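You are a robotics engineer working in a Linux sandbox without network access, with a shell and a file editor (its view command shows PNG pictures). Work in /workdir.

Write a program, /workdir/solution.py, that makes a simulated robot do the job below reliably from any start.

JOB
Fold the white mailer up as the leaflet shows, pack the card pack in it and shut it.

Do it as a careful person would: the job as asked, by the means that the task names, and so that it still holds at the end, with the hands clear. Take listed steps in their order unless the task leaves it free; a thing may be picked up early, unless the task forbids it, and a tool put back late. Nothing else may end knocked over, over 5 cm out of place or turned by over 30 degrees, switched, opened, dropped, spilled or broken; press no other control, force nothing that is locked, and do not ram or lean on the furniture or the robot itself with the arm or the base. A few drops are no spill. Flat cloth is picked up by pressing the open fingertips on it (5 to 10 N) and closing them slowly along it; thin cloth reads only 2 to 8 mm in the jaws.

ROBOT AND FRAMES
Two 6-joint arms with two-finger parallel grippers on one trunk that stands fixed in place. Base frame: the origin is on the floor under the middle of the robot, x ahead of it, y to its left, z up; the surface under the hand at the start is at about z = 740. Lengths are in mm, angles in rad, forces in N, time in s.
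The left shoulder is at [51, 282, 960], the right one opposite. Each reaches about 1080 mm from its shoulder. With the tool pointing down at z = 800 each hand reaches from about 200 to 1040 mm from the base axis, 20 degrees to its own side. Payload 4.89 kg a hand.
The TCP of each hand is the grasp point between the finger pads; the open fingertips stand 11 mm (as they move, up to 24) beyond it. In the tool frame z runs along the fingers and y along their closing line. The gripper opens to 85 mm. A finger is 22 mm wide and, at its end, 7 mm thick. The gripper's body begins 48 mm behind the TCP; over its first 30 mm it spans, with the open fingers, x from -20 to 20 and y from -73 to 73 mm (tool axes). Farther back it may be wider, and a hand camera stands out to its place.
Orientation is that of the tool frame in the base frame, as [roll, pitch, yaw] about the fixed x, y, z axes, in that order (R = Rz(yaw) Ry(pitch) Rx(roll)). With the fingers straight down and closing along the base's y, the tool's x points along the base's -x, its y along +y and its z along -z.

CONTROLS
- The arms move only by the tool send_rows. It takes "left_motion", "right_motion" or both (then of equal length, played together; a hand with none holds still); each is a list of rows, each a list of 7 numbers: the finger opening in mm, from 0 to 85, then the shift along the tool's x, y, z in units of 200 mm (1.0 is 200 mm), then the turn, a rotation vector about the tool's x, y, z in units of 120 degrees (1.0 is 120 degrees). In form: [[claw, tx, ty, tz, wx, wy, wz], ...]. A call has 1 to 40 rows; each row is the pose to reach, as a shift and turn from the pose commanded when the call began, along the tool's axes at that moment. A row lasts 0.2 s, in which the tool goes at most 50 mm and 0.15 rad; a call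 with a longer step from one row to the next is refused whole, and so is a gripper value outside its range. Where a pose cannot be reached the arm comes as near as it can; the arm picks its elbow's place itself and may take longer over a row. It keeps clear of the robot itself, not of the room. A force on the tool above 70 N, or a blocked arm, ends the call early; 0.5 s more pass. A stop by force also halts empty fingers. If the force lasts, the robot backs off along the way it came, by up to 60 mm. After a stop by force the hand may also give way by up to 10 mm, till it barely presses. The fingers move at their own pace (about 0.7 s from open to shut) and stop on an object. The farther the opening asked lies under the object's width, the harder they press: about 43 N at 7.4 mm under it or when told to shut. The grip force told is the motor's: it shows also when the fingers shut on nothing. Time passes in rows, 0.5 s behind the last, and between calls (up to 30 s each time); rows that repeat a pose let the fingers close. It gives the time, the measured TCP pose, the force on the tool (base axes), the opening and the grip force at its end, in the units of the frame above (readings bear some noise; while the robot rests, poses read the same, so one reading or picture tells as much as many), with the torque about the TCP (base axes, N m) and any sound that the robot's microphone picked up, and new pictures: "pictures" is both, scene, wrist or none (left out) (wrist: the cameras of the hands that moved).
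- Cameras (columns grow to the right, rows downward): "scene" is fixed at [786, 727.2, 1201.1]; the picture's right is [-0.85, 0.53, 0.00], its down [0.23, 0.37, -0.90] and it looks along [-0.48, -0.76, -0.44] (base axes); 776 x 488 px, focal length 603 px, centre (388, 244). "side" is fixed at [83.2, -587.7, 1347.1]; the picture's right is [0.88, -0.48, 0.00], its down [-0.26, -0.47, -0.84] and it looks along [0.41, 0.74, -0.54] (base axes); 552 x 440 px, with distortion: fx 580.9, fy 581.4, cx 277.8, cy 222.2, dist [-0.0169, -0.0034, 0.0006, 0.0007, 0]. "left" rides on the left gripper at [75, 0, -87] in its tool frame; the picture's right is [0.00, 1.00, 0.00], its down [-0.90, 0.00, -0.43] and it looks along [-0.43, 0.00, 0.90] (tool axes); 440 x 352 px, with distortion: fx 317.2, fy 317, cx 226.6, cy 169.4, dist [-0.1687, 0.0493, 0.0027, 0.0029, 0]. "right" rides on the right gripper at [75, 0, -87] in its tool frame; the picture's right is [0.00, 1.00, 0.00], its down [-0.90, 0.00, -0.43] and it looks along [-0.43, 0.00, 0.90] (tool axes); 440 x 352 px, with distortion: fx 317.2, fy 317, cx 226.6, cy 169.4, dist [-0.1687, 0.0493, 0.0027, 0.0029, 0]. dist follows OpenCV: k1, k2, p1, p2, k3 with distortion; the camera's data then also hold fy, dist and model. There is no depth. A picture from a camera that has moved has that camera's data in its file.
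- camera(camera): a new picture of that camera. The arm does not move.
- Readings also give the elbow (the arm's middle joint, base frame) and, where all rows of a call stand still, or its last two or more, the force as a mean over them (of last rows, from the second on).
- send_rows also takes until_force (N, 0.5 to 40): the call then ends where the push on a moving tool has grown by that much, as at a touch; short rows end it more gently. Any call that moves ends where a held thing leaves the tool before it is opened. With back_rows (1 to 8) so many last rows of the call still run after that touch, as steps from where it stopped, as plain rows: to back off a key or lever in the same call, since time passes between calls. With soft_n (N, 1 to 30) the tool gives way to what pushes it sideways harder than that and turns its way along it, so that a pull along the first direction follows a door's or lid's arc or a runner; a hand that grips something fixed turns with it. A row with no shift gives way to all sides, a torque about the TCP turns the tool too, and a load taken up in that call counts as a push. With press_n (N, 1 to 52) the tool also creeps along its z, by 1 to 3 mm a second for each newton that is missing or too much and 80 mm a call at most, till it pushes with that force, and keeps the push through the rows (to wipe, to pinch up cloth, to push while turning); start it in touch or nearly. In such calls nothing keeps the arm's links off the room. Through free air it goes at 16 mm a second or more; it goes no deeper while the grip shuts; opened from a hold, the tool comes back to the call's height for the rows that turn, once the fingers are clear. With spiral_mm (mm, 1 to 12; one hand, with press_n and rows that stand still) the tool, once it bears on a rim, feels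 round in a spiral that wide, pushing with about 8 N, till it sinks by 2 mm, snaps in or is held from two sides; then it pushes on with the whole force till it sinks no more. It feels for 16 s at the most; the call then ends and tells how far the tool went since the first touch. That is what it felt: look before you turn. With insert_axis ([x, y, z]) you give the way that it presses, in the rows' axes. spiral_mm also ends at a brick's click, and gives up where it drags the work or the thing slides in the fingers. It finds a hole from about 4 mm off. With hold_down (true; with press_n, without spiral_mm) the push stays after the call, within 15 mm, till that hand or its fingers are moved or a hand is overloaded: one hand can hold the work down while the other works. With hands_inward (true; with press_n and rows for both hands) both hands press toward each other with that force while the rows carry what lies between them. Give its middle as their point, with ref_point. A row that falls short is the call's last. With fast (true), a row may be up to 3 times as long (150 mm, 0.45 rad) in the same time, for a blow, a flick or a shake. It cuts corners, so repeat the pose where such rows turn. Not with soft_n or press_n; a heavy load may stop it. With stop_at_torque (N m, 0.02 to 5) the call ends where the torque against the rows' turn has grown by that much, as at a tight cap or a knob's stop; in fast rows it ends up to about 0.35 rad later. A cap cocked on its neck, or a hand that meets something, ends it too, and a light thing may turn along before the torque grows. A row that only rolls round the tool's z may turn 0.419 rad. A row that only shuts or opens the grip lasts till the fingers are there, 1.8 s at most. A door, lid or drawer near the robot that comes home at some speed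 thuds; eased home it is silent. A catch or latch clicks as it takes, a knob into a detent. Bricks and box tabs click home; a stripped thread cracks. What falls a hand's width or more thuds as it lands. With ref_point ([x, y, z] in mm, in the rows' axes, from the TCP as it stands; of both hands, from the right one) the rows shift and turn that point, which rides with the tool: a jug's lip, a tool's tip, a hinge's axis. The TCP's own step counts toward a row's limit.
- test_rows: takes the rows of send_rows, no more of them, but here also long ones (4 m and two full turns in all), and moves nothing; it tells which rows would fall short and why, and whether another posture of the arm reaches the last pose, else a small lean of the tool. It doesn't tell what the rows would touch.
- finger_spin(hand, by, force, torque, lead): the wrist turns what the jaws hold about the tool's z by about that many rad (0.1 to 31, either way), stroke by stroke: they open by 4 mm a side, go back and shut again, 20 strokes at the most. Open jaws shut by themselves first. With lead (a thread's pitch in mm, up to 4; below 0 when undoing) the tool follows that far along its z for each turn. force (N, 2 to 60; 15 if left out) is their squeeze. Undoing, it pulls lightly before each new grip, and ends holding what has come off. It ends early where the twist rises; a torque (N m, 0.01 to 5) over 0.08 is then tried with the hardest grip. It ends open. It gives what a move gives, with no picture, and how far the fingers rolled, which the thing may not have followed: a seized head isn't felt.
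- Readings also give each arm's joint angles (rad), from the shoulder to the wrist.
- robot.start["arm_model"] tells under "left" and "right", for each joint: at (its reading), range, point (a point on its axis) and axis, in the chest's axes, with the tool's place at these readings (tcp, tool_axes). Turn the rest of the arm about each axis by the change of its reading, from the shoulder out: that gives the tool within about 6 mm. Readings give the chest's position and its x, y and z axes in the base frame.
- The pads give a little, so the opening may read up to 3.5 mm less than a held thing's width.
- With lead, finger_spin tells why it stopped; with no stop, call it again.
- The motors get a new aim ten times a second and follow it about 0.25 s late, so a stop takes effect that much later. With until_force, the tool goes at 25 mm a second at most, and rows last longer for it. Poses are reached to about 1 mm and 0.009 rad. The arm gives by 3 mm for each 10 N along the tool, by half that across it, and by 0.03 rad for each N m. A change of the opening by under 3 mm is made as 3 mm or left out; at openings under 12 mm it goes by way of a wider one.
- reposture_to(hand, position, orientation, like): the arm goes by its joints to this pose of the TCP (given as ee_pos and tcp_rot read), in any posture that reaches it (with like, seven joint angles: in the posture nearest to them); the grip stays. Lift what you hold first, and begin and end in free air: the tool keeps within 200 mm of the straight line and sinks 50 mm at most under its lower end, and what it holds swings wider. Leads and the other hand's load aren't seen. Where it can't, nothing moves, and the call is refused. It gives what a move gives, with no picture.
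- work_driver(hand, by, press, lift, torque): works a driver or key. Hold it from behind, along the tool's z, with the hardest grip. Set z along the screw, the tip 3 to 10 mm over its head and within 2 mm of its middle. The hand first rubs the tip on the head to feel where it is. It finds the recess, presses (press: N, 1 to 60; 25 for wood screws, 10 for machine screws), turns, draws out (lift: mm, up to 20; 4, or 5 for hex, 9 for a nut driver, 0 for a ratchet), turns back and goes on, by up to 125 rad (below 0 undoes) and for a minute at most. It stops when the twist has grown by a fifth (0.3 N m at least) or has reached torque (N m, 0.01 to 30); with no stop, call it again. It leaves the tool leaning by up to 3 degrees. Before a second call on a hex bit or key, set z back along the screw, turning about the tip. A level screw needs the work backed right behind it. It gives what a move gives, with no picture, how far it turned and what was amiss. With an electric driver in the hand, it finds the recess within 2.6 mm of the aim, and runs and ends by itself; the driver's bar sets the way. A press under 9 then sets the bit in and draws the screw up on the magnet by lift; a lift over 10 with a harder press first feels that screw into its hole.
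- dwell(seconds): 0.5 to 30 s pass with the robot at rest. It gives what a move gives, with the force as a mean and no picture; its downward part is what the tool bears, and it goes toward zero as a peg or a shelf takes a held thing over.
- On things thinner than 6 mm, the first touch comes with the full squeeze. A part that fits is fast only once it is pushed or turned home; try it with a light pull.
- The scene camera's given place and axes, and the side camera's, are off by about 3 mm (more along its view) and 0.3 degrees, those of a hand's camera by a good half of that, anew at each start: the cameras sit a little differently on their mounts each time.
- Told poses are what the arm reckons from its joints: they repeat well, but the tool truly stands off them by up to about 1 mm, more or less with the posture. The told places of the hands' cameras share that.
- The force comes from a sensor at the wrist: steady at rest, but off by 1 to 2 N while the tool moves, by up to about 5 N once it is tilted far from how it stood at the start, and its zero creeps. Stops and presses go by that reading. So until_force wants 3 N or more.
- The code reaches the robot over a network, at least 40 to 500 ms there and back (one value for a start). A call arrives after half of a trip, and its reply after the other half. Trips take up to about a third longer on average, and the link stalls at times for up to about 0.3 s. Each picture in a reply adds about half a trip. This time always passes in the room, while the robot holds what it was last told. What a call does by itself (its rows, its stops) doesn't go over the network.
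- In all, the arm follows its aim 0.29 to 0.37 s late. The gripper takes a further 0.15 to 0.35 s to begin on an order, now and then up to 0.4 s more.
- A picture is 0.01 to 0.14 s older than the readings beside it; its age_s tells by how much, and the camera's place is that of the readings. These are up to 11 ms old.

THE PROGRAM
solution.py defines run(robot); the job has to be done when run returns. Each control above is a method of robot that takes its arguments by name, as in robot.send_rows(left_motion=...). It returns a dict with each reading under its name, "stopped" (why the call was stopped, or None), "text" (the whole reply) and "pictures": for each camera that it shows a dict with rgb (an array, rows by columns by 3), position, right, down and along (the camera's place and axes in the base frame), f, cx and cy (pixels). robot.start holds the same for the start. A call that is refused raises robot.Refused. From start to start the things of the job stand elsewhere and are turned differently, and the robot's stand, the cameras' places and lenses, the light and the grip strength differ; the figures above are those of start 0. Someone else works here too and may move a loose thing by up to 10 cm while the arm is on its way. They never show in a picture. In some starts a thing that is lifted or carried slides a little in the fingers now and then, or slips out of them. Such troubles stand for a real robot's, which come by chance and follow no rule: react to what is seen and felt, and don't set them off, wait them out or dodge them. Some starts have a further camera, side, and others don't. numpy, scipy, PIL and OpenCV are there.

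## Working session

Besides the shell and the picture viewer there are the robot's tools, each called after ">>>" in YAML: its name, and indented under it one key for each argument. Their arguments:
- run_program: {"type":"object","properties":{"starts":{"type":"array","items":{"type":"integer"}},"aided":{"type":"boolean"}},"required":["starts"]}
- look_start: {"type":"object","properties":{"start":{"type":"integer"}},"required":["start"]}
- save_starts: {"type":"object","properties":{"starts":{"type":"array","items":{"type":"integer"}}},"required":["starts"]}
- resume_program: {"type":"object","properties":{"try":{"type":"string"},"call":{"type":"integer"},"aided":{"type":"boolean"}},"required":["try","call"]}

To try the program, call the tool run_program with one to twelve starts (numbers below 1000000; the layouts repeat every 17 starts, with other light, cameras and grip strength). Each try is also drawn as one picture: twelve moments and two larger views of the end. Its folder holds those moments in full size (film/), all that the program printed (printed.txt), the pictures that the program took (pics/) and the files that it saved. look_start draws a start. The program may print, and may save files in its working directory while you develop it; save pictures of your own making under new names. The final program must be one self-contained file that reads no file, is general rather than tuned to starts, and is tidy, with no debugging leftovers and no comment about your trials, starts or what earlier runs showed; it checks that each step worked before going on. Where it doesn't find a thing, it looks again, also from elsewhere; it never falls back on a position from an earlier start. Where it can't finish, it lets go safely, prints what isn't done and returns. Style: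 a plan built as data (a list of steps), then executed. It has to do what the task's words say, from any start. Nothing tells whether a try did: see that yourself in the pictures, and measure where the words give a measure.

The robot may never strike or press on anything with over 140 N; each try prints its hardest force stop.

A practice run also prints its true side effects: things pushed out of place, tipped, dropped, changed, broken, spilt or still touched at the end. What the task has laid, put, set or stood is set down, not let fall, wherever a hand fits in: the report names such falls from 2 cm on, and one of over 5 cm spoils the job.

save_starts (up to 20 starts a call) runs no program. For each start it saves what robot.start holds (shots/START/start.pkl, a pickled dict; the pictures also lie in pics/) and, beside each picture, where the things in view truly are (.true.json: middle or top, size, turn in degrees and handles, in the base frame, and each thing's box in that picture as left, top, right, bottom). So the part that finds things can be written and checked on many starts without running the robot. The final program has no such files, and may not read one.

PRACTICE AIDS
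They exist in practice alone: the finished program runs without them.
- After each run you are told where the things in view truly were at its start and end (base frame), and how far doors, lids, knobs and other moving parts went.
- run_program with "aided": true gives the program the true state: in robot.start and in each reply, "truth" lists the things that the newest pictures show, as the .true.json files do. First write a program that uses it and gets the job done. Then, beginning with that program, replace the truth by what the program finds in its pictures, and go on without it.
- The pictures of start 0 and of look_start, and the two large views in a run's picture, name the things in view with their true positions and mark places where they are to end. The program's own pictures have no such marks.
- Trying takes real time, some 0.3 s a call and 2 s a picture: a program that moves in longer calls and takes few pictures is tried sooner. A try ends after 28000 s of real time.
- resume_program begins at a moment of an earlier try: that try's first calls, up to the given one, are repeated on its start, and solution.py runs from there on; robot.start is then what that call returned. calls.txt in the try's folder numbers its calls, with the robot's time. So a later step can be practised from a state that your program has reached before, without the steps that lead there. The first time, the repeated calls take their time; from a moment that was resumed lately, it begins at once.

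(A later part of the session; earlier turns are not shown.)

>>> run_program:
  starts: [2,6,8,10,11,12,15,16]

```text
start 2: the program ran to its end; ended at 694 s after 276 calls; force stops 0; side effects: none; picture: runs/048_start2/film.png
truly, at the start (base frame, mm): white mailer middle [419.0, 207.0, 741.0], turned -82.0 degrees; card pack middle [487.0, -126.0, 752.0], turned -170.0 degrees; white mailer inside top [423.0, 207.0, 742.0], turned -82.0 degrees; white mailer left inner wall middle [396.0, 366.0, 741.0], turned to 0.0 degrees (shut 90.0, open 0.0); white mailer left back ear middle [476.0, 322.0, 741.0], turned to 0.0 degrees (shut 90.0, open 0.0); white mailer left wall top middle [400.0, 341.0, 741.0], turned to -0.0 degrees (shut 90.0, open 0.0); white mailer left lid wing middle [554.0, 322.0, 741.0], turned to 0.0 degrees (shut 90.0, open 0.0); white mailer left outer wall middle [403.0, 315.0, 741.0], turned to -0.0 degrees (shut 90.0, open 0.0); white mailer left front ear middle [332.0, 300.0, 741.0], turned to -0.0 degrees (shut 90.0, open 0.0); white mailer back wall middle [493.0, 218.0, 741.0], turned to -0.0 degrees (shut 90.0, open 0.0); white mailer lid middle [566.0, 228.0, 741.0], turned to -0.0 degrees (shut 90.0, open 0.0); white mailer tuck flap middle [635.0, 238.0, 741.0], turned to -0.0 degrees (shut 90.0, open 0.0); white mailer front wall middle [346.0, 196.0, 741.0], turned to 0.0 degrees (shut 90.0, open 0.0); white mailer right inner wall middle [443.0, 48.0, 741.0], turned to 0.0 degrees (shut 90.0, open 0.0); white mailer right wall top middle [439.0, 73.0, 741.0], turned to -0.0 degrees (shut 90.0, open 0.0); white mailer right lid wing middle [581.0, 135.0, 741.0], turned to 0.0 degrees (shut 90.0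, open 0.0)
truly, at the end (base frame, mm): white mailer middle [425.0, 153.0, 741.0], turned -90.0 degrees; card pack middle [423.0, 143.0, 754.0], turned -90.0 degrees; white mailer inside top [429.0, 153.0, 742.0], turned -90.0 degrees; white mailer left wall top middle [425.0, 237.0, 788.0], turned to 88.7 degrees (shut 90.0, open 0.0); white mailer right wall top middle [425.0, 69.0, 788.0], turned to 88.3 degrees (shut 90.0, open 0.0); white mailer left lid wing middle [424.0, 230.0, 770.0], turned to 93.3 degrees (shut 90.0, open 0.0); white mailer right front ear middle [396.0, 69.0, 763.0], turned to 89.4 degrees (shut 90.0, open 0.0); white mailer left outer wall middle [425.0, 239.0, 765.0], turned to 89.4 degrees (shut 90.0, open 0.0); white mailer right lid wing middle [424.0, 79.0, 770.0], turned to 103.2 degrees (shut 90.0, open 0.0); white mailer left inner wall middle [425.0, 234.0, 765.0], turned to 90.4 degrees (shut 90.0, open 0.0); white mailer left front ear middle [396.0, 237.0, 763.0], turned to 89.4 degrees (shut 90.0, open 0.0); white mailer right inner wall middle [425.0, 72.0, 765.0], turned to 90.8 degrees (shut 90.0, open 0.0); white mailer right outer wall middle [425.0, 67.0, 765.0], turned to 89.4 degrees (shut 90.0, open 0.0); white mailer left back ear middle [454.0, 237.0, 762.0], turned to 89.4 degrees (shut 90.0, open 0.0); white mailer lid middle [426.0, 153.0, 787.0], turned to 89.9 degrees (shut 90.0, open 0.0); white mailer right back ear middle [454.0, 69.0, 762.0], turned to 89.4 degrees (shut 90.0, open 0.0)
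truly, parts that move: white mailer left inner wall turns from 90 (shut) to 0 (open) degrees: 0 at the start, 0 to 105.8 on the way, 90.4 at the end; white mailer left back ear turns from 90 (shut) to 0 (open) degrees: 0 at the start, -58.9 to 159.1 on the way, 89.4 at the end; white mailer left wall top turns from 90 (shut) to 0 (open) degrees: -0 at the start, -1 to 103.5 on the way, 88.7 at the end; white mailer left lid wing turns from 90 (shut) to 0 (open) degrees: 0 at the start, -0.4 to 172 on the way, 93.3 at the end; white mailer left outer wall turns from 90 (shut) to 0 (open) degrees: -0 at the start, -3.1 to 90.5 on the way, 89.4 at the end; white mailer left front ear turns from 90 (shut) to 0 (open) degrees: -0 at the start, -24.2 to 161.9 on the way, 89.4 at the end; white mailer back wall turns from 90 (shut) to 0 (open) degrees: -0 at the start, -0 to 160.4 on the way, 91.1 at the end; white mailer lid turns from 90 (shut) to 0 (open) degrees: -0 at the start, -10.6 to 89.9 on the way, 89.9 at the end
The mailer is folded, packed and shut.

start 6: the program ran to its end; ended at 718 s after 263 calls; force stops 0; side effects: none; picture: runs/048_start6/film.png
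truly, at the start (base frame, mm): white mailer middle [340.0, 148.0, 741.0], turned -84.0 degrees; card pack middle [360.0, -118.0, 752.0], turned 82.0 degrees; white mailer inside top [344.0, 149.0, 742.0], turned -84.0 degrees; mailer leaflet middle [746.0, 199.0, 873.0], turned -85.0 degrees; white mailer left lid wing middle [479.0, 258.0, 741.0], turned to 0.0 degrees (shut 90.0, open 0.0); white mailer right lid wing middle [499.0, 70.0, 741.0], turned to 0.0 degrees (shut 90.0, open 0.0); white mailer right back ear middle [424.0, 51.0, 741.0], turned to 0.0 degrees (shut 90.0, open 0.0); white mailer right inner wall middle [357.0, -11.0, 741.0], turned to 0.0 degrees (shut 90.0, open 0.0); white mailer tuck flap middle [557.0, 171.0, 741.0], turned to -0.0 degrees (shut 90.0, open 0.0); white mailer right wall top middle [354.0, 14.0, 741.0], turned to -0.0 degrees (shut 90.0, open 0.0); white mailer left back ear middle [401.0, 260.0, 741.0], turned to 0.0 degrees (shut 90.0, open 0.0); white mailer right outer wall middle [352.0, 39.0, 741.0], turned to -0.0 degrees (shut 90.0, open 0.0); white mailer lid middle [487.0, 164.0, 741.0], turned to -0.0 degrees (shut 90.0, open 0.0); white mailer left inner wall middle [323.0, 308.0, 741.0], turned to 0.0 degrees (shut 90.0, open 0.0); white mailer right front ear middle [279.0, 36.0, 741.0], turned to -0.0 degrees (shut 90.0, open 0.0); white mailer left wall top middle [326.0, 283.0, 741.0], turned to -0.0 degrees (shut 90.0, open 0.0)
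truly, at the end (base frame, mm): white mailer middle [420.0, 172.0, 741.0], turned -92.0 degrees; card pack middle [416.0, 164.0, 754.0], turned 88.0 degrees; white mailer inside top [424.0, 172.0, 742.0], turned -92.0 degrees; white mailer left wall top middle [422.0, 256.0, 788.0], turned to 90.1 degrees (shut 90.0, open 0.0); white mailer right wall top middle [418.0, 89.0, 788.0], turned to 88.3 degrees (shut 90.0, open 0.0); white mailer left lid wing middle [421.0, 248.0, 770.0], turned to 94.3 degrees (shut 90.0, open 0.0); white mailer right front ear middle [388.0, 89.0, 763.0], turned to 89.4 degrees (shut 90.0, open 0.0); white mailer left outer wall middle [422.0, 258.0, 765.0], turned to 89.4 degrees (shut 90.0, open 0.0); white mailer left inner wall middle [422.0, 253.0, 765.0], turned to 89.0 degrees (shut 90.0, open 0.0); white mailer right lid wing middle [416.0, 99.0, 770.0], turned to 103.2 degrees (shut 90.0, open 0.0); white mailer left front ear middle [393.0, 257.0, 763.0], turned to 89.4 degrees (shut 90.0, open 0.0); white mailer right outer wall middle [418.0, 86.0, 765.0], turned to 89.4 degrees (shut 90.0, open 0.0); white mailer right inner wall middle [418.0, 91.0, 765.0], turned to 90.8 degrees (shut 90.0, open 0.0); white mailer left back ear middle [451.0, 255.0, 762.0], turned to 89.4 degrees (shut 90.0, open 0.0); white mailer lid middle [420.0, 172.0, 787.0], turned to 90.1 degrees (shut 90.0, open 0.0); white mailer right back ear middle [446.0, 88.0, 762.0], turned to 89.4 degrees (shut 90.0, open 0.0)
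truly, parts that move: white mailer left lid wing turns from 90 (shut) to 0 (open) degrees: 0 at the start, -0.4 to 170.9 on the way, 94.3 at the end; white mailer right lid wing turns from 90 (shut) to 0 (open) degrees: 0 at the start, 0 to 172 on the way, 103.2 at the end; white mailer right back ear turns from 90 (shut) to 0 (open) degrees: 0 at the start, -62.3 to 156.7 on the way, 89.4 at the end; white mailer right inner wall turns from 90 (shut) to 0 (open) degrees: 0 at the start, 0 to 105.9 on the way, 90.8 at the end; white mailer tuck flap turns from 90 (shut) to 0 (open) degrees: -0 at the start, -0 to 133.3 on the way, 89.4 at the end; white mailer right wall top turns from 90 (shut) to 0 (open) degrees: -0 at the start, -0 to 88.6 on the way, 88.3 at the end; white mailer left back ear turns from 90 (shut) to 0 (open) degrees: 0 at the start, -62.3 to 161.3 on the way, 89.4 at the end; white mailer right outer wall turns from 90 (shut) to 0 (open) degrees: -0 at the start, -3.5 to 90.5 on the way, 89.4 at the end
The mailer is folded, packed and shut.

start 8: the program ran to its end; ended at 777 s after 284 calls; force stops 0; side effects: none; picture: runs/048_start8/film.png
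truly, at the start (base frame, mm): white mailer middle [342.0, 172.0, 741.0], turned -104.0 degrees; card pack middle [381.0, -157.0, 752.0], turned -73.0 degrees; white mailer inside top [346.0, 171.0, 742.0], turned -104.0 degrees; white mailer left inner wall middle [380.0, 328.0, 741.0], turned to 0.0 degrees (shut 90.0, open 0.0); white mailer left wall top middle [374.0, 304.0, 741.0], turned to -0.0 degrees (shut 90.0, open 0.0); white mailer left back ear middle [438.0, 257.0, 741.0], turned to 0.0 degrees (shut 90.0, open 0.0); white mailer left outer wall middle [368.0, 279.0, 741.0], turned to -0.0 degrees (shut 90.0, open 0.0); white mailer left lid wing middle [510.0, 229.0, 741.0], turned to 0.0 degrees (shut 90.0, open 0.0); mailer leaflet middle [729.0, 63.0, 873.0], turned -90.0 degrees; white mailer left front ear middle [296.0, 292.0, 741.0], turned to -0.0 degrees (shut 90.0, open 0.0); white mailer right lid wing middle [466.0, 45.0, 741.0], turned to 0.0 degrees (shut 90.0, open 0.0); white mailer back wall middle [415.0, 155.0, 741.0], turned to -0.0 degrees (shut 90.0, open 0.0); white mailer lid middle [486.0, 137.0, 741.0], turned to -0.0 degrees (shut 90.0, open 0.0); white mailer tuck flap middle [554.0, 120.0, 741.0], turned to -0.0 degrees (shut 90.0, open 0.0); white mailer right back ear middle [388.0, 53.0, 741.0], turned to 0.0 degrees (shut 90.0, open 0.0); white mailer front wall middle [270.0, 190.0, 741.0], turned to 0.0 degrees (shut 90.0, open 0.0)
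truly, at the end (base frame, mm): white mailer middle [437.0, 139.0, 741.0], turned -90.0 degrees; card pack middle [434.0, 131.0, 754.0], turned 90.0 degrees; white mailer left wall top middle [437.0, 223.0, 788.0], turned to 88.7 degrees (shut 90.0, open 0.0); white mailer right wall top middle [437.0, 55.0, 788.0], turned to 88.5 degrees (shut 90.0, open 0.0); white mailer left lid wing middle [436.0, 215.0, 769.0], turned to 94.3 degrees (shut 90.0, open 0.0); white mailer left outer wall middle [437.0, 225.0, 765.0], turned to 89.4 degrees (shut 90.0, open 0.0); white mailer left inner wall middle [437.0, 220.0, 765.0], turned to 90.4 degrees (shut 90.0, open 0.0); white mailer right lid wing middle [436.0, 66.0, 769.0], turned to 103.2 degrees (shut 90.0, open 0.0); white mailer right inner wall middle [437.0, 58.0, 765.0], turned to 90.6 degrees (shut 90.0, open 0.0); white mailer right outer wall middle [437.0, 53.0, 765.0], turned to 89.4 degrees (shut 90.0, open 0.0); white mailer lid middle [437.0, 139.0, 786.0], turned to 90.9 degrees (shut 90.0, open 0.0); white mailer front wall middle [386.0, 139.0, 764.0], turned to 89.3 degrees (shut 90.0, open 0.0); white mailer tuck flap middle [388.0, 139.0, 764.0], turned to 88.5 degrees (shut 90.0, open 0.0); white mailer back wall middle [488.0, 139.0, 765.0], turned to 91.2 degrees (shut 90.0, open 0.0); mailer leaflet middle [729.0, 63.0, 873.0], turned -90.0 degrees
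truly, parts that move: white mailer left inner wall turns from 90 (shut) to 0 (open) degrees: 0 at the start, 0 to 104.7 on the way, 90.4 at the end; white mailer left wall top turns from 90 (shut) to 0 (open) degrees: -0 at the start, -1.1 to 88.8 on the way, 88.7 at the end; white mailer left back ear turns from 90 (shut) to 0 (open) degrees: 0 at the start, -67.5 to 159.5 on the way, 89.4 at the end; white mailer left outer wall turns from 90 (shut) to 0 (open) degrees: -0 at the start, -3.4 to 90.5 on the way, 89.4 at the end; white mailer left lid wing turns from 90 (shut) to 0 (open) degrees: 0 at the start, -0.3 to 172 on the way, 94.3 at the end; white mailer left front ear turns from 90 (shut) to 0 (open) degrees: -0 at the start, -25.5 to 159.2 on the way, 89.4 at the end; white mailer right lid wing turns from 90 (shut) to 0 (open) degrees: 0 at the start, 0 to 172 on the way, 103.2 at the end; white mailer back wall turns from 90 (shut) to 0 (open) degrees: -0 at the start, -0.1 to 162.9 on the way, 91.2 at the end
A try to put the card pack in was broken off: the pack is not between the fingers.
The mailer is folded, packed and shut.

start 10: the program ran to its end; ended at 247 s after 92 calls; force stops 0; side effects: none; picture: runs/048_start10/film.png
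truly, at the start (base frame, mm): white mailer middle [396.0, 278.0, 741.0], turned -69.0 degrees; card pack middle [420.0, -61.0, 752.0], turned 54.0 degrees; white mailer inside top [400.0, 280.0, 742.0], turned -69.0 degrees; white mailer left back ear middle [426.0, 403.0, 741.0], turned to 0.0 degrees (shut 90.0, open 0.0); white mailer left lid wing middle [502.0, 421.0, 741.0], turned to 0.0 degrees (shut 90.0, open 0.0); white mailer left inner wall middle [338.0, 428.0, 741.0], turned to 0.0 degrees (shut 90.0, open 0.0); white mailer left wall top middle [347.0, 405.0, 741.0], turned to -0.0 degrees (shut 90.0, open 0.0); white mailer left outer wall middle [356.0, 381.0, 741.0], turned to -0.0 degrees (shut 90.0, open 0.0); mailer leaflet middle [758.0, 154.0, 873.0], turned -104.0 degrees; white mailer back wall middle [465.0, 305.0, 741.0], turned to -0.0 degrees (shut 90.0, open 0.0); white mailer lid middle [534.0, 332.0, 741.0], turned to -0.0 degrees (shut 90.0, open 0.0); white mailer right inner wall middle [454.0, 129.0, 741.0], turned to 0.0 degrees (shut 90.0, open 0.0); white mailer right wall top middle [445.0, 152.0, 741.0], turned to -0.0 degrees (shut 90.0, open 0.0); white mailer left front ear middle [290.0, 350.0, 741.0], turned to -0.0 degrees (shut 90.0, open 0.0); white mailer right back ear middle [502.0, 207.0, 741.0], turned to 0.0 degrees (shut 90.0, open 0.0); white mailer tuck flap middle [599.0, 357.0, 741.0], turned to -0.0 degrees (shut 90.0, open 0.0)
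truly, at the end (base frame, mm): white mailer middle [428.0, 235.0, 741.0], turned -90.0 degrees; card pack middle [420.0, -61.0, 752.0], turned 54.0 degrees; white mailer inside top [432.0, 235.0, 742.0], turned -90.0 degrees; white mailer left lid wing middle [465.0, 329.0, 839.0], turned to 0.5 degrees (shut 90.0, open 0.0); white mailer front wall middle [377.0, 235.0, 764.0], turned to 90.2 degrees (shut 90.0, open 0.0); white mailer left inner wall middle [429.0, 395.0, 741.0], turned to 1.1 degrees (shut 90.0, open 0.0); white mailer left wall top middle [429.0, 370.0, 741.0], turned to -1.1 degrees (shut 90.0, open 0.0); white mailer left front ear middle [374.0, 340.0, 763.0], turned to -11.1 degrees (shut 90.0, open 0.0); white mailer left back ear middle [488.0, 336.0, 764.0], turned to -32.9 degrees (shut 90.0, open 0.0); white mailer left outer wall middle [429.0, 344.0, 741.0], turned to -0.0 degrees (shut 90.0, open 0.0); white mailer tuck flap middle [454.0, 234.0, 906.0], turned to 0.5 degrees (shut 90.0, open 0.0); white mailer lid middle [465.0, 235.0, 837.0], turned to 0.6 degrees (shut 90.0, open 0.0); white mailer right front ear middle [372.0, 130.0, 763.0], turned to -11.1 degrees (shut 90.0, open 0.0); white mailer back wall middle [476.0, 235.0, 764.0], turned to 98.3 degrees (shut 90.0, open 0.0); white mailer right lid wing middle [464.0, 140.0, 839.0], turned to 0.2 degrees (shut 90.0, open 0.0); white mailer right outer wall middle [427.0, 125.0, 741.0], turned to 0.0 degrees (shut 90.0, open 0.0)
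truly, parts that move: white mailer left back ear turns from 90 (shut) to 0 (open) degrees: 0 at the start, -63.6 to 0.4 on the way, -32.9 at the end; white mailer left lid wing turns from 90 (shut) to 0 (open) degrees: 0 at the start, 0 to 0.6 on the way, 0.5 at the end; white mailer left inner wall turns from 90 (shut) to 0 (open) degrees: 0 at the start, 0 to 1.1 on the way, 1.1 at the end; white mailer left wall top turns from 90 (shut) to 0 (open) degrees: -0 at the start, -1.1 to -0 on the way, -1.1 at the end; white mailer left outer wall turns from 90 (shut) to 0 (open) degrees: -0 at the start, -3.7 to 0.8 on the way, -0 at the end; white mailer back wall turns from 90 (shut) to 0 (open) degrees: -0 at the start, -0.1 to 161.7 on the way, 98.3 at the end; white mailer lid turns from 90 (shut) to 0 (open) degrees: -0 at the start, -0.1 to 7.5 on the way, 0.6 at the end; white mailer right inner wall turns from 90 (shut) to 0 (open) degrees: 0 at the start, 0 to 0 on the way, 0 at the end
A try to stand the front and back walls up was broken off: a pose is out of reach.
Stopped: a pose is out of reach.  Not done: stand the front and back walls up; fold the right ears in; fold the left ears in; roll the right wall over; roll the left wall over; put the card pack in; fold the tuck flap and the wings; crease the lid; shut the lid.

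start 11: the program ran to its end; ended at 743 s after 264 calls; force stops 0; side effects: none; picture: runs/048_start11/film.png
truly, at the start (base frame, mm): white mailer middle [322.0, 181.0, 741.0], turned -65.0 degrees; card pack middle [364.0, -164.0, 752.0], turned -163.0 degrees; white mailer inside top [325.0, 182.0, 742.0], turned -65.0 degrees; white mailer tuck flap middle [520.0, 272.0, 741.0], turned to -0.0 degrees (shut 90.0, open 0.0); white mailer left lid wing middle [418.0, 329.0, 741.0], turned to 0.0 degrees (shut 90.0, open 0.0); mailer leaflet middle [719.0, 118.0, 873.0], turned -83.0 degrees; white mailer lid middle [456.0, 243.0, 741.0], turned to -0.0 degrees (shut 90.0, open 0.0); white mailer right inner wall middle [389.0, 35.0, 741.0], turned to 0.0 degrees (shut 90.0, open 0.0); white mailer right wall top middle [378.0, 58.0, 741.0], turned to -0.0 degrees (shut 90.0, open 0.0); white mailer left back ear middle [344.0, 307.0, 741.0], turned to 0.0 degrees (shut 90.0, open 0.0); white mailer right back ear middle [432.0, 116.0, 741.0], turned to 0.0 degrees (shut 90.0, open 0.0); white mailer right outer wall middle [367.0, 81.0, 741.0], turned to -0.0 degrees (shut 90.0, open 0.0); white mailer right lid wing middle [497.0, 158.0, 741.0], turned to 0.0 degrees (shut 90.0, open 0.0); white mailer back wall middle [389.0, 212.0, 741.0], turned to -0.0 degrees (shut 90.0, open 0.0); white mailer right front ear middle [299.0, 55.0, 741.0], turned to -0.0 degrees (shut 90.0, open 0.0); white mailer left inner wall middle [254.0, 326.0, 741.0], turned to 0.0 degrees (shut 90.0, open 0.0)
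truly, at the end (base frame, mm): white mailer middle [427.0, 122.0, 741.0], turned -92.0 degrees; card pack middle [425.0, 114.0, 754.0], turned -93.0 degrees; white mailer inside top [431.0, 122.0, 742.0], turned -92.0 degrees; white mailer left wall top middle [429.0, 206.0, 788.0], turned to 89.9 degrees (shut 90.0, open 0.0); white mailer right wall top middle [424.0, 38.0, 788.0], turned to 87.2 degrees (shut 90.0, open 0.0); white mailer left lid wing middle [427.0, 198.0, 770.0], turned to 95.7 degrees (shut 90.0, open 0.0); white mailer right front ear middle [395.0, 39.0, 763.0], turned to 89.4 degrees (shut 90.0, open 0.0); white mailer left outer wall middle [429.0, 208.0, 765.0], turned to 89.4 degrees (shut 90.0, open 0.0); white mailer left inner wall middle [429.0, 203.0, 765.0], turned to 89.2 degrees (shut 90.0, open 0.0); white mailer right lid wing middle [423.0, 48.0, 770.0], turned to 103.3 degrees (shut 90.0, open 0.0); white mailer left front ear middle [399.0, 206.0, 763.0], turned to 89.4 degrees (shut 90.0, open 0.0); white mailer right inner wall middle [425.0, 41.0, 765.0], turned to 91.9 degrees (shut 90.0, open 0.0); white mailer right outer wall middle [424.0, 36.0, 765.0], turned to 89.4 degrees (shut 90.0, open 0.0); white mailer left back ear middle [458.0, 205.0, 762.0], turned to 89.4 degrees (shut 90.0, open 0.0); white mailer lid middle [427.0, 122.0, 787.0], turned to 89.6 degrees (shut 90.0, open 0.0); white mailer tuck flap middle [377.0, 123.0, 766.0], turned to 89.9 degrees (shut 90.0, open 0.0)
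truly, parts that move: white mailer tuck flap turns from 90 (shut) to 0 (open) degrees: -0 at the start, -0 to 132.6 on the way, 89.9 at the end; white mailer left lid wing turns from 90 (shut) to 0 (open) degrees: 0 at the start, -0.2 to 172 on the way, 95.7 at the end; white mailer lid turns from 90 (shut) to 0 (open) degrees: -0 at the start, -9.9 to 89.6 on the way, 89.6 at the end; white mailer right inner wall turns from 90 (shut) to 0 (open) degrees: 0 at the start, 0 to 107.5 on the way, 91.9 at the end; white mailer right wall top turns from 90 (shut) to 0 (open) degrees: -0 at the start, -0 to 88.3 on the way, 87.2 at the end; white mailer left back ear turns from 90 (shut) to 0 (open) degrees: 0 at the start, -65.8 to 160.8 on the way, 89.4 at the end; white mailer right back ear turns from 90 (shut) to 0 (open) degrees: 0 at the start, -65.8 to 159.6 on the way, 89.4 at the end; white mailer right outer wall turns from 90 (shut) to 0 (open) degrees: -0 at the start, -3.5 to 90.5 on the way, 89.4 at the end
The mailer is folded, packed and shut.

start 12: the program ran to its end; ended at 749 s after 309 calls; force stops 2, the hardest at 79 N; side effects: none; picture: runs/048_start12/film.png
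truly, at the start (base frame, mm): white mailer middle [331.0, 176.0, 741.0], turned -97.0 degrees; card pack middle [364.0, -156.0, 752.0], turned -63.0 degrees; white mailer inside top [335.0, 176.0, 742.0], turned -97.0 degrees; mailer leaflet middle [730.0, 88.0, 873.0], turned -81.0 degrees; white mailer right lid wing middle [470.0, 65.0, 741.0], turned to 0.0 degrees (shut 90.0, open 0.0); white mailer left lid wing middle [491.0, 253.0, 741.0], turned to 0.0 degrees (shut 90.0, open 0.0); white mailer left back ear middle [416.0, 272.0, 741.0], turned to 0.0 degrees (shut 90.0, open 0.0); white mailer left inner wall middle [350.0, 335.0, 741.0], turned to 0.0 degrees (shut 90.0, open 0.0); white mailer left wall top middle [347.0, 310.0, 741.0], turned to -0.0 degrees (shut 90.0, open 0.0); white mailer right back ear middle [392.0, 63.0, 741.0], turned to 0.0 degrees (shut 90.0, open 0.0); white mailer left outer wall middle [344.0, 285.0, 741.0], turned to -0.0 degrees (shut 90.0, open 0.0); white mailer tuck flap middle [548.0, 151.0, 741.0], turned to -0.0 degrees (shut 90.0, open 0.0); white mailer right inner wall middle [313.0, 17.0, 741.0], turned to 0.0 degrees (shut 90.0, open 0.0); white mailer lid middle [478.0, 159.0, 741.0], turned to -0.0 degrees (shut 90.0, open 0.0); white mailer right wall top middle [316.0, 42.0, 741.0], turned to -0.0 degrees (shut 90.0, open 0.0); white mailer right outer wall middle [319.0, 67.0, 741.0], turned to -0.0 degrees (shut 90.0, open 0.0)
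truly, at the end (base frame, mm): white mailer middle [354.0, -39.0, 741.0], turned -127.0 degrees; card pack middle [340.0, -30.0, 754.0], turned 54.0 degrees; white mailer inside top [357.0, -42.0, 742.0], turned -127.0 degrees; white mailer right lid wing middle [333.0, -116.0, 838.0], turned to 102.9 degrees (shut 90.0, open 0.0); white mailer tuck flap middle [370.0, -52.0, 893.0], turned to 68.3 degrees (shut 90.0, open 0.0); white mailer left lid wing middle [422.0, 5.0, 838.0], turned to 92.0 degrees (shut 90.0, open 0.0); white mailer right wall top middle [304.0, -107.0, 788.0], turned to 88.3 degrees (shut 90.0, open 0.0); white mailer lid middle [390.0, -67.0, 838.0], turned to 5.7 degrees (shut 90.0, open 0.0); white mailer left wall top middle [404.0, 28.0, 788.0], turned to 88.3 degrees (shut 90.0, open 0.0); white mailer right outer wall middle [302.0, -108.0, 765.0], turned to 89.4 degrees (shut 90.0, open 0.0); white mailer right inner wall middle [305.0, -104.0, 765.0], turned to 90.9 degrees (shut 90.0, open 0.0); white mailer left front ear middle [380.0, 45.0, 763.0], turned to 89.4 degrees (shut 90.0, open 0.0); white mailer left inner wall middle [402.0, 26.0, 765.0], turned to 90.8 degrees (shut 90.0, open 0.0); white mailer left outer wall middle [405.0, 30.0, 765.0], turned to 89.4 degrees (shut 90.0, open 0.0); white mailer front wall middle [312.0, -9.0, 764.0], turned to 89.6 degrees (shut 90.0, open 0.0); white mailer back wall middle [394.0, -70.0, 765.0], turned to 90.3 degrees (shut 90.0, open 0.0)
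truly, parts that move: white mailer right lid wing turns from 90 (shut) to 0 (open) degrees: 0 at the start, 0 to 172.1 on the way, 102.9 at the end; white mailer left lid wing turns from 90 (shut) to 0 (open) degrees: 0 at the start, -0.8 to 170 on the way, 92 at the end; white mailer left back ear turns from 90 (shut) to 0 (open) degrees: 0 at the start, -67.4 to 160.7 on the way, 89.4 at the end; white mailer left inner wall turns from 90 (shut) to 0 (open) degrees: 0 at the start, 0 to 105.4 on the way, 90.8 at the end; white mailer left wall top turns from 90 (shut) to 0 (open) degrees: -0 at the start, -1 to 99 on the way, 88.3 at the end; white mailer right back ear turns from 90 (shut) to 0 (open) degrees: 0 at the start, -67.4 to 159 on the way, 89.4 at the end; white mailer left outer wall turns from 90 (shut) to 0 (open) degrees: -0 at the start, -3.8 to 90.6 on the way, 89.4 at the end; white mailer tuck flap turns from 90 (shut) to 0 (open) degrees: -0 at the start, -0 to 134.1 on the way, 68.3 at the end
A try to shut the lid was broken off: a move was stopped: stopped in row 5 (left hand): the force on the tool passed its limit at 79 N (the readings are from after the stop); the commanded pose is now the measured one.
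A try to shut the lid was broken off: a move was stopped: stopped in row 6 (left hand): the force on the tool passed its limit at 78 N (the readings are from after the stop); the commanded pose is now the measured one.
Stopped: every try to shut the lid has failed.  Not done: shut the lid.

start 15: the program ran to its end; ended at 616 s after 244 calls; force stops 0; side effects: none; picture: runs/048_start15/film.png
truly, at the start (base frame, mm): white mailer middle [452.0, 161.0, 741.0], turned -98.0 degrees; card pack middle [512.0, -116.0, 752.0], turned 49.0 degrees; white mailer inside top [455.0, 161.0, 742.0], turned -98.0 degrees; white mailer left lid wing middle [613.0, 235.0, 741.0], turned to 0.0 degrees (shut 90.0, open 0.0); white mailer left back ear middle [538.0, 256.0, 741.0], turned to 0.0 degrees (shut 90.0, open 0.0); white mailer right lid wing middle [587.0, 48.0, 741.0], turned to 0.0 degrees (shut 90.0, open 0.0); white mailer right back ear middle [510.0, 47.0, 741.0], turned to 0.0 degrees (shut 90.0, open 0.0); white mailer right inner wall middle [430.0, 2.0, 741.0], turned to 0.0 degrees (shut 90.0, open 0.0); white mailer right wall top middle [433.0, 27.0, 741.0], turned to -0.0 degrees (shut 90.0, open 0.0); white mailer left inner wall middle [473.0, 320.0, 741.0], turned to 0.0 degrees (shut 90.0, open 0.0); white mailer right outer wall middle [437.0, 53.0, 741.0], turned to -0.0 degrees (shut 90.0, open 0.0); white mailer left wall top middle [470.0, 296.0, 741.0], turned to -0.0 degrees (shut 90.0, open 0.0); white mailer tuck flap middle [668.0, 132.0, 741.0], turned to -0.0 degrees (shut 90.0, open 0.0); white mailer left outer wall middle [466.0, 270.0, 741.0], turned to -0.0 degrees (shut 90.0, open 0.0); white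 mailer lid middle [598.0, 142.0, 741.0], turned to -0.0 degrees (shut 90.0, open 0.0); mailer leaflet middle [824.0, 76.0, 873.0], turned -109.0 degrees
truly, at the end (base frame, mm): white mailer middle [426.0, 178.0, 741.0], turned -92.0 degrees; card pack middle [423.0, 170.0, 754.0], turned 88.0 degrees; white mailer inside top [430.0, 177.0, 742.0], turned -92.0 degrees; white mailer left wall top middle [428.0, 261.0, 788.0], turned to 87.8 degrees (shut 90.0, open 0.0); white mailer right wall top middle [423.0, 94.0, 788.0], turned to 87.7 degrees (shut 90.0, open 0.0); white mailer left lid wing middle [427.0, 255.0, 770.0], turned to 91.2 degrees (shut 90.0, open 0.0); white mailer right front ear middle [393.0, 95.0, 763.0], turned to 89.4 degrees (shut 90.0, open 0.0); white mailer left outer wall middle [428.0, 263.0, 765.0], turned to 89.4 degrees (shut 90.0, open 0.0); white mailer left inner wall middle [428.0, 258.0, 765.0], turned to 91.3 degrees (shut 90.0, open 0.0); white mailer right lid wing middle [422.0, 104.0, 770.0], turned to 103.2 degrees (shut 90.0, open 0.0); white mailer left front ear middle [399.0, 262.0, 763.0], turned to 89.4 degrees (shut 90.0, open 0.0); white mailer right inner wall middle [423.0, 97.0, 765.0], turned to 91.4 degrees (shut 90.0, open 0.0); white mailer right outer wall middle [423.0, 92.0, 765.0], turned to 89.4 degrees (shut 90.0, open 0.0); white mailer left back ear middle [457.0, 260.0, 762.0], turned to 89.4 degrees (shut 90.0, open 0.0); white mailer lid middle [426.0, 178.0, 787.0], turned to 90.0 degrees (shut 90.0, open 0.0); white mailer right back ear middle [452.0, 93.0, 762.0], turned to 89.4 degrees (shut 90.0, open 0.0)
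truly, parts that move: white mailer left lid wing turns from 90 (shut) to 0 (open) degrees: 0 at the start, -0.5 to 170.4 on the way, 91.2 at the end; white mailer left back ear turns from 90 (shut) to 0 (open) degrees: 0 at the start, -67.7 to 159.4 on the way, 89.4 at the end; white mailer right lid wing turns from 90 (shut) to 0 (open) degrees: 0 at the start, 0 to 172 on the way, 103.2 at the end; white mailer right back ear turns from 90 (shut) to 0 (open) degrees: 0 at the start, -67.7 to 159.7 on the way, 89.4 at the end; white mailer right inner wall turns from 90 (shut) to 0 (open) degrees: 0 at the start, 0 to 106.4 on the way, 91.4 at the end; white mailer right wall top turns from 90 (shut) to 0 (open) degrees: -0 at the start, -0 to 88.8 on the way, 87.7 at the end; white mailer left inner wall turns from 90 (shut) to 0 (open) degrees: 0 at the start, 0 to 105.7 on the way, 91.3 at the end; white mailer right outer wall turns from 90 (shut) to 0 (open) degrees: -0 at the start, -4 to 90.5 on the way, 89.4 at the end
The mailer is folded, packed and shut.

start 16: the program ran to its end; ended at 651 s after 255 calls; force stops 0; side effects: none; picture: runs/048_start16/film.png
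truly, at the start (base frame, mm): white mailer middle [375.0, 129.0, 741.0], turned -116.0 degrees; card pack middle [469.0, -164.0, 752.0], turned -90.0 degrees; white mailer inside top [379.0, 127.0, 742.0], turned -116.0 degrees; white mailer right lid wing middle [469.0, -22.0, 741.0], turned to 0.0 degrees (shut 90.0, open 0.0); white mailer tuck flap middle [571.0, 33.0, 741.0], turned to -0.0 degrees (shut 90.0, open 0.0); white mailer lid middle [508.0, 64.0, 741.0], turned to -0.0 degrees (shut 90.0, open 0.0); white mailer right back ear middle [395.0, 3.0, 741.0], turned to 0.0 degrees (shut 90.0, open 0.0); mailer leaflet middle [800.0, 114.0, 873.0], turned -103.0 degrees; white mailer back wall middle [442.0, 96.0, 741.0], turned to -0.0 degrees (shut 90.0, open 0.0); white mailer left lid wing middle [552.0, 148.0, 741.0], turned to 0.0 degrees (shut 90.0, open 0.0); white mailer right wall top middle [316.0, 8.0, 741.0], turned to -0.0 degrees (shut 90.0, open 0.0); white mailer right inner wall middle [305.0, -15.0, 741.0], turned to 0.0 degrees (shut 90.0, open 0.0); white mailer right outer wall middle [327.0, 31.0, 741.0], turned to -0.0 degrees (shut 90.0, open 0.0); white mailer left inner wall middle [446.0, 273.0, 741.0], turned to 0.0 degrees (shut 90.0, open 0.0); white mailer left back ear middle [487.0, 192.0, 741.0], turned to 0.0 degrees (shut 90.0, open 0.0); white mailer left wall top middle [435.0, 251.0, 741.0], turned to -0.0 degrees (shut 90.0, open 0.0)
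truly, at the end (base frame, mm): white mailer middle [426.0, 125.0, 741.0], turned -92.0 degrees; card pack middle [422.0, 117.0, 754.0], turned -92.0 degrees; white mailer inside top [430.0, 124.0, 742.0], turned -92.0 degrees; white mailer left wall top middle [428.0, 208.0, 788.0], turned to 89.4 degrees (shut 90.0, open 0.0); white mailer right wall top middle [423.0, 41.0, 788.0], turned to 87.8 degrees (shut 90.0, open 0.0); white mailer left lid wing middle [427.0, 201.0, 769.0], turned to 93.4 degrees (shut 90.0, open 0.0); white mailer right front ear middle [393.0, 42.0, 763.0], turned to 89.4 degrees (shut 90.0, open 0.0); white mailer left outer wall middle [429.0, 211.0, 765.0], turned to 89.4 degrees (shut 90.0, open 0.0); white mailer left inner wall middle [428.0, 205.0, 765.0], turned to 89.7 degrees (shut 90.0, open 0.0); white mailer right lid wing middle [422.0, 51.0, 770.0], turned to 103.2 degrees (shut 90.0, open 0.0); white mailer left front ear middle [399.0, 209.0, 763.0], turned to 89.4 degrees (shut 90.0, open 0.0); white mailer right inner wall middle [423.0, 44.0, 765.0], turned to 91.3 degrees (shut 90.0, open 0.0); white mailer right outer wall middle [423.0, 39.0, 765.0], turned to 89.4 degrees (shut 90.0, open 0.0); white mailer left back ear middle [457.0, 207.0, 762.0], turned to 89.4 degrees (shut 90.0, open 0.0); white mailer lid middle [426.0, 125.0, 786.0], turned to 90.8 degrees (shut 90.0, open 0.0); white mailer right back ear middle [451.0, 40.0, 762.0], turned to 89.4 degrees (shut 90.0, open 0.0)
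truly, parts that move: white mailer right lid wing turns from 90 (shut) to 0 (open) degrees: 0 at the start, 0 to 172.1 on the way, 103.2 at the end; white mailer tuck flap turns from 90 (shut) to 0 (open) degrees: -0 at the start, -0 to 132.6 on the way, 88.7 at the end; white mailer lid turns from 90 (shut) to 0 (open) degrees: -0 at the start, -9.2 to 90.8 on the way, 90.8 at the end; white mailer right back ear turns from 90 (shut) to 0 (open) degrees: 0 at the start, -66.8 to 158.7 on the way, 89.4 at the end; white mailer back wall turns from 90 (shut) to 0 (open) degrees: -0 at the start, -0 to 162.6 on the way, 91.2 at the end; white mailer left lid wing turns from 90 (shut) to 0 (open) degrees: 0 at the start, -0.3 to 172 on the way, 93.4 at the end; white mailer right wall top turns from 90 (shut) to 0 (open) degrees: -0 at the start, -0 to 88.8 on the way, 87.8 at the end; white mailer right inner wall turns from 90 (shut) to 0 (open) degrees: 0 at the start, 0 to 106.1 on the way, 91.3 at the end
The mailer is folded, packed and shut.
```

```bash
cd /workdir; cat runs/048_start10/log.txt | tail -30; echo ------; cat runs/048_start12/log.txt | tail -40; echo -----; cat runs/048_start8/log.txt | tail -30
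```

```text
[2 c6 t9] == survey [-0. 0.5 4.4] [ 0.7 -0.6 5.1] @[395. 278.] 21.0 sh0.85 pk0.85 Lid=1 fmax2
[3 c10 t23] confirm 131 131 F[-4 -3 34][0 0 1] w[52.0, 85.2]
[4 c24 t55] == start the front crease @[398. 279.] 21.6 sh0.87 pk0.84 F=53 Lid=0 fmax37 stopped in row 3 (left hand): 
[5 c35 t78] == draw the mailer to the work site @[399. 234.] 0.1 sh0.97 pk0.85 F=53 Lid=0 fmax8
[6 c39 t91] confirm 151 151 F[-6 -1 29][ 0 -1 0] w[0.0, 85.2]
[6 c46 t119] over F[-4 -2 31][ 5 7 12] w[0.0, 2.0]
[7 c55 t138] == start the back crease @[403. 233.] 0.2 sh0.85 pk0.86 F=51 B=77 Lid=-2 fmax32
[8 c66 t161] == draw the mailer to the work site @[430. 233.] 0.0 sh0.84 pk0.86 F=51 B=77 Lid=-2 fmax5
[9 c70 t175] confirm 147 147 F[-3 -4 37][-1 -1 1] w[62.0, 85.2]
[9 c73 t200] over F[-4 -1 33][ 3 -3 6] w[62.0, 0.0]
[10 c82 t237] trouble F[0 0 0][0 0 0] w[60.0, 0.0] right hand out of reach, approached as far as the arm can: row 2 (row 2: the arm would meet the other arm; short by 14.0 mm and 0.0 rad) stopped in row 3 (left hand):  right hand out of reach, approached as far as the arm can: row 1 (row 1: the arm would meet the other arm; short by 27.0 mm and 0.0 rad)
------
[19 c146 t398] confirm 122 122 F[1 0 0][-1 1 0] w[2.1, 85.1]
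[19 c156 t430] rolled F[1 1 0][ 0 0 -2] w[2.1, 8.0] stopped in row 20 (right hand)
[19 c158 t435] stroked F[ 1 -1 -4][ 0 1 11] w[2.1, 6.5] heard: click
[19 c163 t442] pressed F[1 0 0][-1 -1 7] w[2.1, 0.0]
[20 c170 t450] == roll the right wall over @[427. 137.] -1.7 sh0.83 pk0.82 F=89 B=90 Lid=-1 lfe=82 lbe=83 rO=90 fmax11
[21 c176 t463] confirm 99 99 F[1 0 0][0 0 1] w[85.1, 2.1]
[21 c187 t498] rolled F[ 1 3 -2][-1 -2 2] w[7.6, 2.1] stopped in row 7 (left hand):  stopped in row 15 (left hand):
[21 c189 t502] stroked F[ 1 0 10][-1 0 -4] w[6.5, 2.1] heard: click
[21 c194 t511] pressed F[-2 0 9][ 0 0 -1] w[0.0, 2.1]
[22 c201 t519] == roll the left wall over @[426. 135.] -2.3 sh0.79 pk0.82 F=89 B=89 Lid=-0 lO=89 rO=90 fmax10
[23 c207 t531] confirm 88 88 F[2 0 0][0 1 0] w[2.1, 84.7]
[24 c212 t541] gripped F[2 0 0][ 1 -1 0] w[2.1, 56.0]
[24 c213 t542] brought F[2 0 0][ 0 0 -1] w[2.1, 56.0]
[24 c214 t548] brought F[2 0 0][ 0 -1 -1] w[2.1, 56.0]
[24 c215 t551] brought F[2 0 0][ 0 -1 -2] w[2.1, 56.0]
[24 c216 t553] brought F[3 0 1][-1 0 0] w[2.1, 56.0]
[24 c218 t558] released F[ 6 -1 1][-4 0 -1] w[2.1, 63.6]
[25 c224 t566] == put the card pack in @[426. 135.] -2.5 sh0.81 pk0.90 F=90 B=90 Lid=-2 lO=90 rO=91 fmax6
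[26 c229 t578] confirm 75 75 F[3 0 0][0 0 0] w[2.1, 85.1]
[26 c231 t586] tuck F[ 3 -1 -1][0 0 3] w[2.1, 0.0]
[26 c237 t602] squeezed F[7 0 0][-4 0 2] w[2.1, 7.2]
[26 c243 t614] squeezed F[ 4 0 -2][-2 0 1] w[8.7, 7.2]
[27 c250 t625] == fold the tuck flap and the wings @[427. 135.] -3.6 sh0.83 pk0.90 F=90 B=90 Lid=-1 T=69 lW=93 lO=90 rW=103 rO=91 fmax7
[27 c253 t643] creased F[2 0 0][ 0 -1 2] w[85.1, 0.0]
[28 c257 t649] == crease the lid @[433. 135.] -3.5 sh0.84 pk0.67 F=90 B=91 Lid=28 T=69 lW=90 lO=90 rW=102 rO=91 fmax2
[28 c259 t659] half F[1 0 0][0 0 2] w[85.1, 78.5]
[28 c261 t664] backed F[ 2 0 -1][0 0 1] w[0.0, 78.5]
[28 c262 t667] in F[ 7 0 -3][-3 -4 24] w[0.0, 60.4]
[28 c263 t669] 24 F[ 7 1 -3][-3 -5 30] w[0.0, 61.2]
[28 c264 t672] 12 F[ 2 0 -1][ 0 -3 34] w[0.0, 62.9]
[28 c266 t675] down F[ 1 0 -1][-1 -5 38] w[0.0, 78.5]
[28 c268 t677] free F[ 2 0 -1][0 0 0] w[0.0, 70.5] stopped in row 6 (right hand):
[28 c270 t680] shut F[ 1 0 -1][ 1 -1 1] w[0.0, 39.5]
[30 c278 t691] == shut the lid @[371. 123.] -12.6 sh0.76 pk0.88 F=90 B=94 Lid=85 T=90 lW=90 lO=90 rW=109 rO=90 fmax38
[30 c280 t701] half F[2 0 0][0 0 1] w[85.1, 78.5]
[31 c283 t706] trouble F[1 3 5][0 0 0] w[0.0, 78.5] stops so far: 1, the hardest at 79 N stopped in row 5 (left hand): the force on the tool passed its limit at 79 N (the readings are from after the stop); the commanded pose is now the measured one
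[33 c293 t718] == shut the lid @[368. 42.] -24.4 sh0.74 pk0.87 F=90 B=93 Lid=85 T=95 lW=106 lO=90 rW=112 rO=90 fmax50 stops so far: 1, the hardest at 79 N
[33 c295 t727] half F[1 0 0][1 0 1] w[85.1, 78.5] stops so far: 1, the hardest at 79 N
[34 c298 t732] trouble F[1 3 4][0 0 0] w[0.0, 78.5] stops so far: 1, the hardest at 79 N stops so far: 2, the hardest at 79 N stopped in row 6 (left hand): the force on the tool passed its limit at 78 N (the readings are from after the stop); the commanded pose is now the measured one
[36 c308 t744] == shut the lid @[353. -40.] -36.9 sh0.71 pk0.77 F=90 B=93 Lid=86 T=113 lW=99 lO=90 rW=115 rO=90 fmax47 stops so far: 2, the hardest at 79 N
-----
[21 c195 t560] confirm 90 90 F[ 0 0 -1][0 2 1] w[2.0, 85.2]
[22 c200 t572] gripped F[ 0 0 -1][0 0 1] w[2.0, 56.0]
[22 c201 t573] brought F[ 0 0 -1][ 0 0 -1] w[2.0, 56.0]
[22 c203 t581] brought F[ 0 0 -1][ 0 -2 7] w[2.0, 46.8] stopped in row 7 (right hand):
[23 c204 t581] trouble F[ 0 0 -1][ 0 -2 7] w[2.0, 46.8]
[24 c211 t591] == put the card pack in @[437. 137.] -0.8 sh0.84 pk0.89 F=88 B=91 Lid=-2 lO=89 rO=90 fmax7
[25 c217 t605] confirm 85 85 F[ 0 0 -2][0 1 1] w[2.0, 85.2]
[26 c222 t615] gripped F[ 0 0 -1][0 1 2] w[2.0, 56.0]
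[26 c223 t617] brought F[ 0 0 -1][0 0 0] w[2.0, 56.0]
[26 c224 t619] brought F[ 0 0 -1][0 0 0] w[2.0, 56.0]
[26 c225 t622] brought F[ 0 0 -1][0 0 0] w[2.0, 56.0]
[26 c226 t625] brought F[ 2 0 -1][-1 1 2] w[2.0, 56.0]
[26 c228 t630] released F[ 4 0 -1][-4 1 0] w[2.0, 63.2]
[27 c234 t639] == put the card pack in @[438. 136.] -1.2 sh0.85 pk0.90 F=89 B=91 Lid=-3 lO=89 rO=91 fmax5
[28 c239 t653] confirm 84 84 F[ 0 1 -4][0 1 1] w[2.0, 85.2]
[28 c241 t662] tuck F[ 1 0 -4][-1 0 3] w[2.0, 0.0]
[28 c247 t680] squeezed F[ 1 0 -2][-3 3 2] w[2.0, 7.2]
[28 c253 t694] squeezed F[ 0 1 -4][-2 2 1] w[7.2, 7.2]
[29 c260 t708] == fold the tuck flap and the wings @[441. 137.] -1.8 sh0.88 pk0.90 F=90 B=90 Lid=-1 T=70 lW=94 lO=90 rW=103 rO=90 fmax5
[29 c263 t727] creased F[0 0 0][1 1 2] w[85.2, 0.0]
[30 c267 t734] == crease the lid @[441. 138.] -0.2 sh0.86 pk0.69 F=90 B=91 Lid=30 T=70 lW=91 lO=89 rW=101 rO=90 fmax3
[30 c269 t745] half F[ 0 0 -1][1 0 2] w[85.2, 78.4]
[30 c271 t750] backed F[ 1 2 -3][1 1 2] w[0.0, 78.4]
[30 c272 t754] in F[ 2 2 -4][-1 -2 15] w[0.0, 62.0]
[30 c273 t757] 24 F[ 1 2 -3][-1 2 5] w[0.0, 57.2]
[30 c274 t759] 12 F[ 1 2 -3][3 0 5] w[0.0, 58.0]
[30 c276 t762] down F[ 1 2 -3][0 0 4] w[0.0, 70.4]
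[30 c277 t765] free F[ 1 2 -3][0 1 0] w[0.0, 70.0]
[30 c279 t769] shut F[ 2 2 -3][0 0 1] w[0.0, 0.0]
[31 c284 t776] == shut the lid @[438. 138.] -0.3 sh0.87 pk0.52 F=91 B=91 Lid=91 T=85 lW=91 lO=89 rW=107 rO=90 fmax15
```

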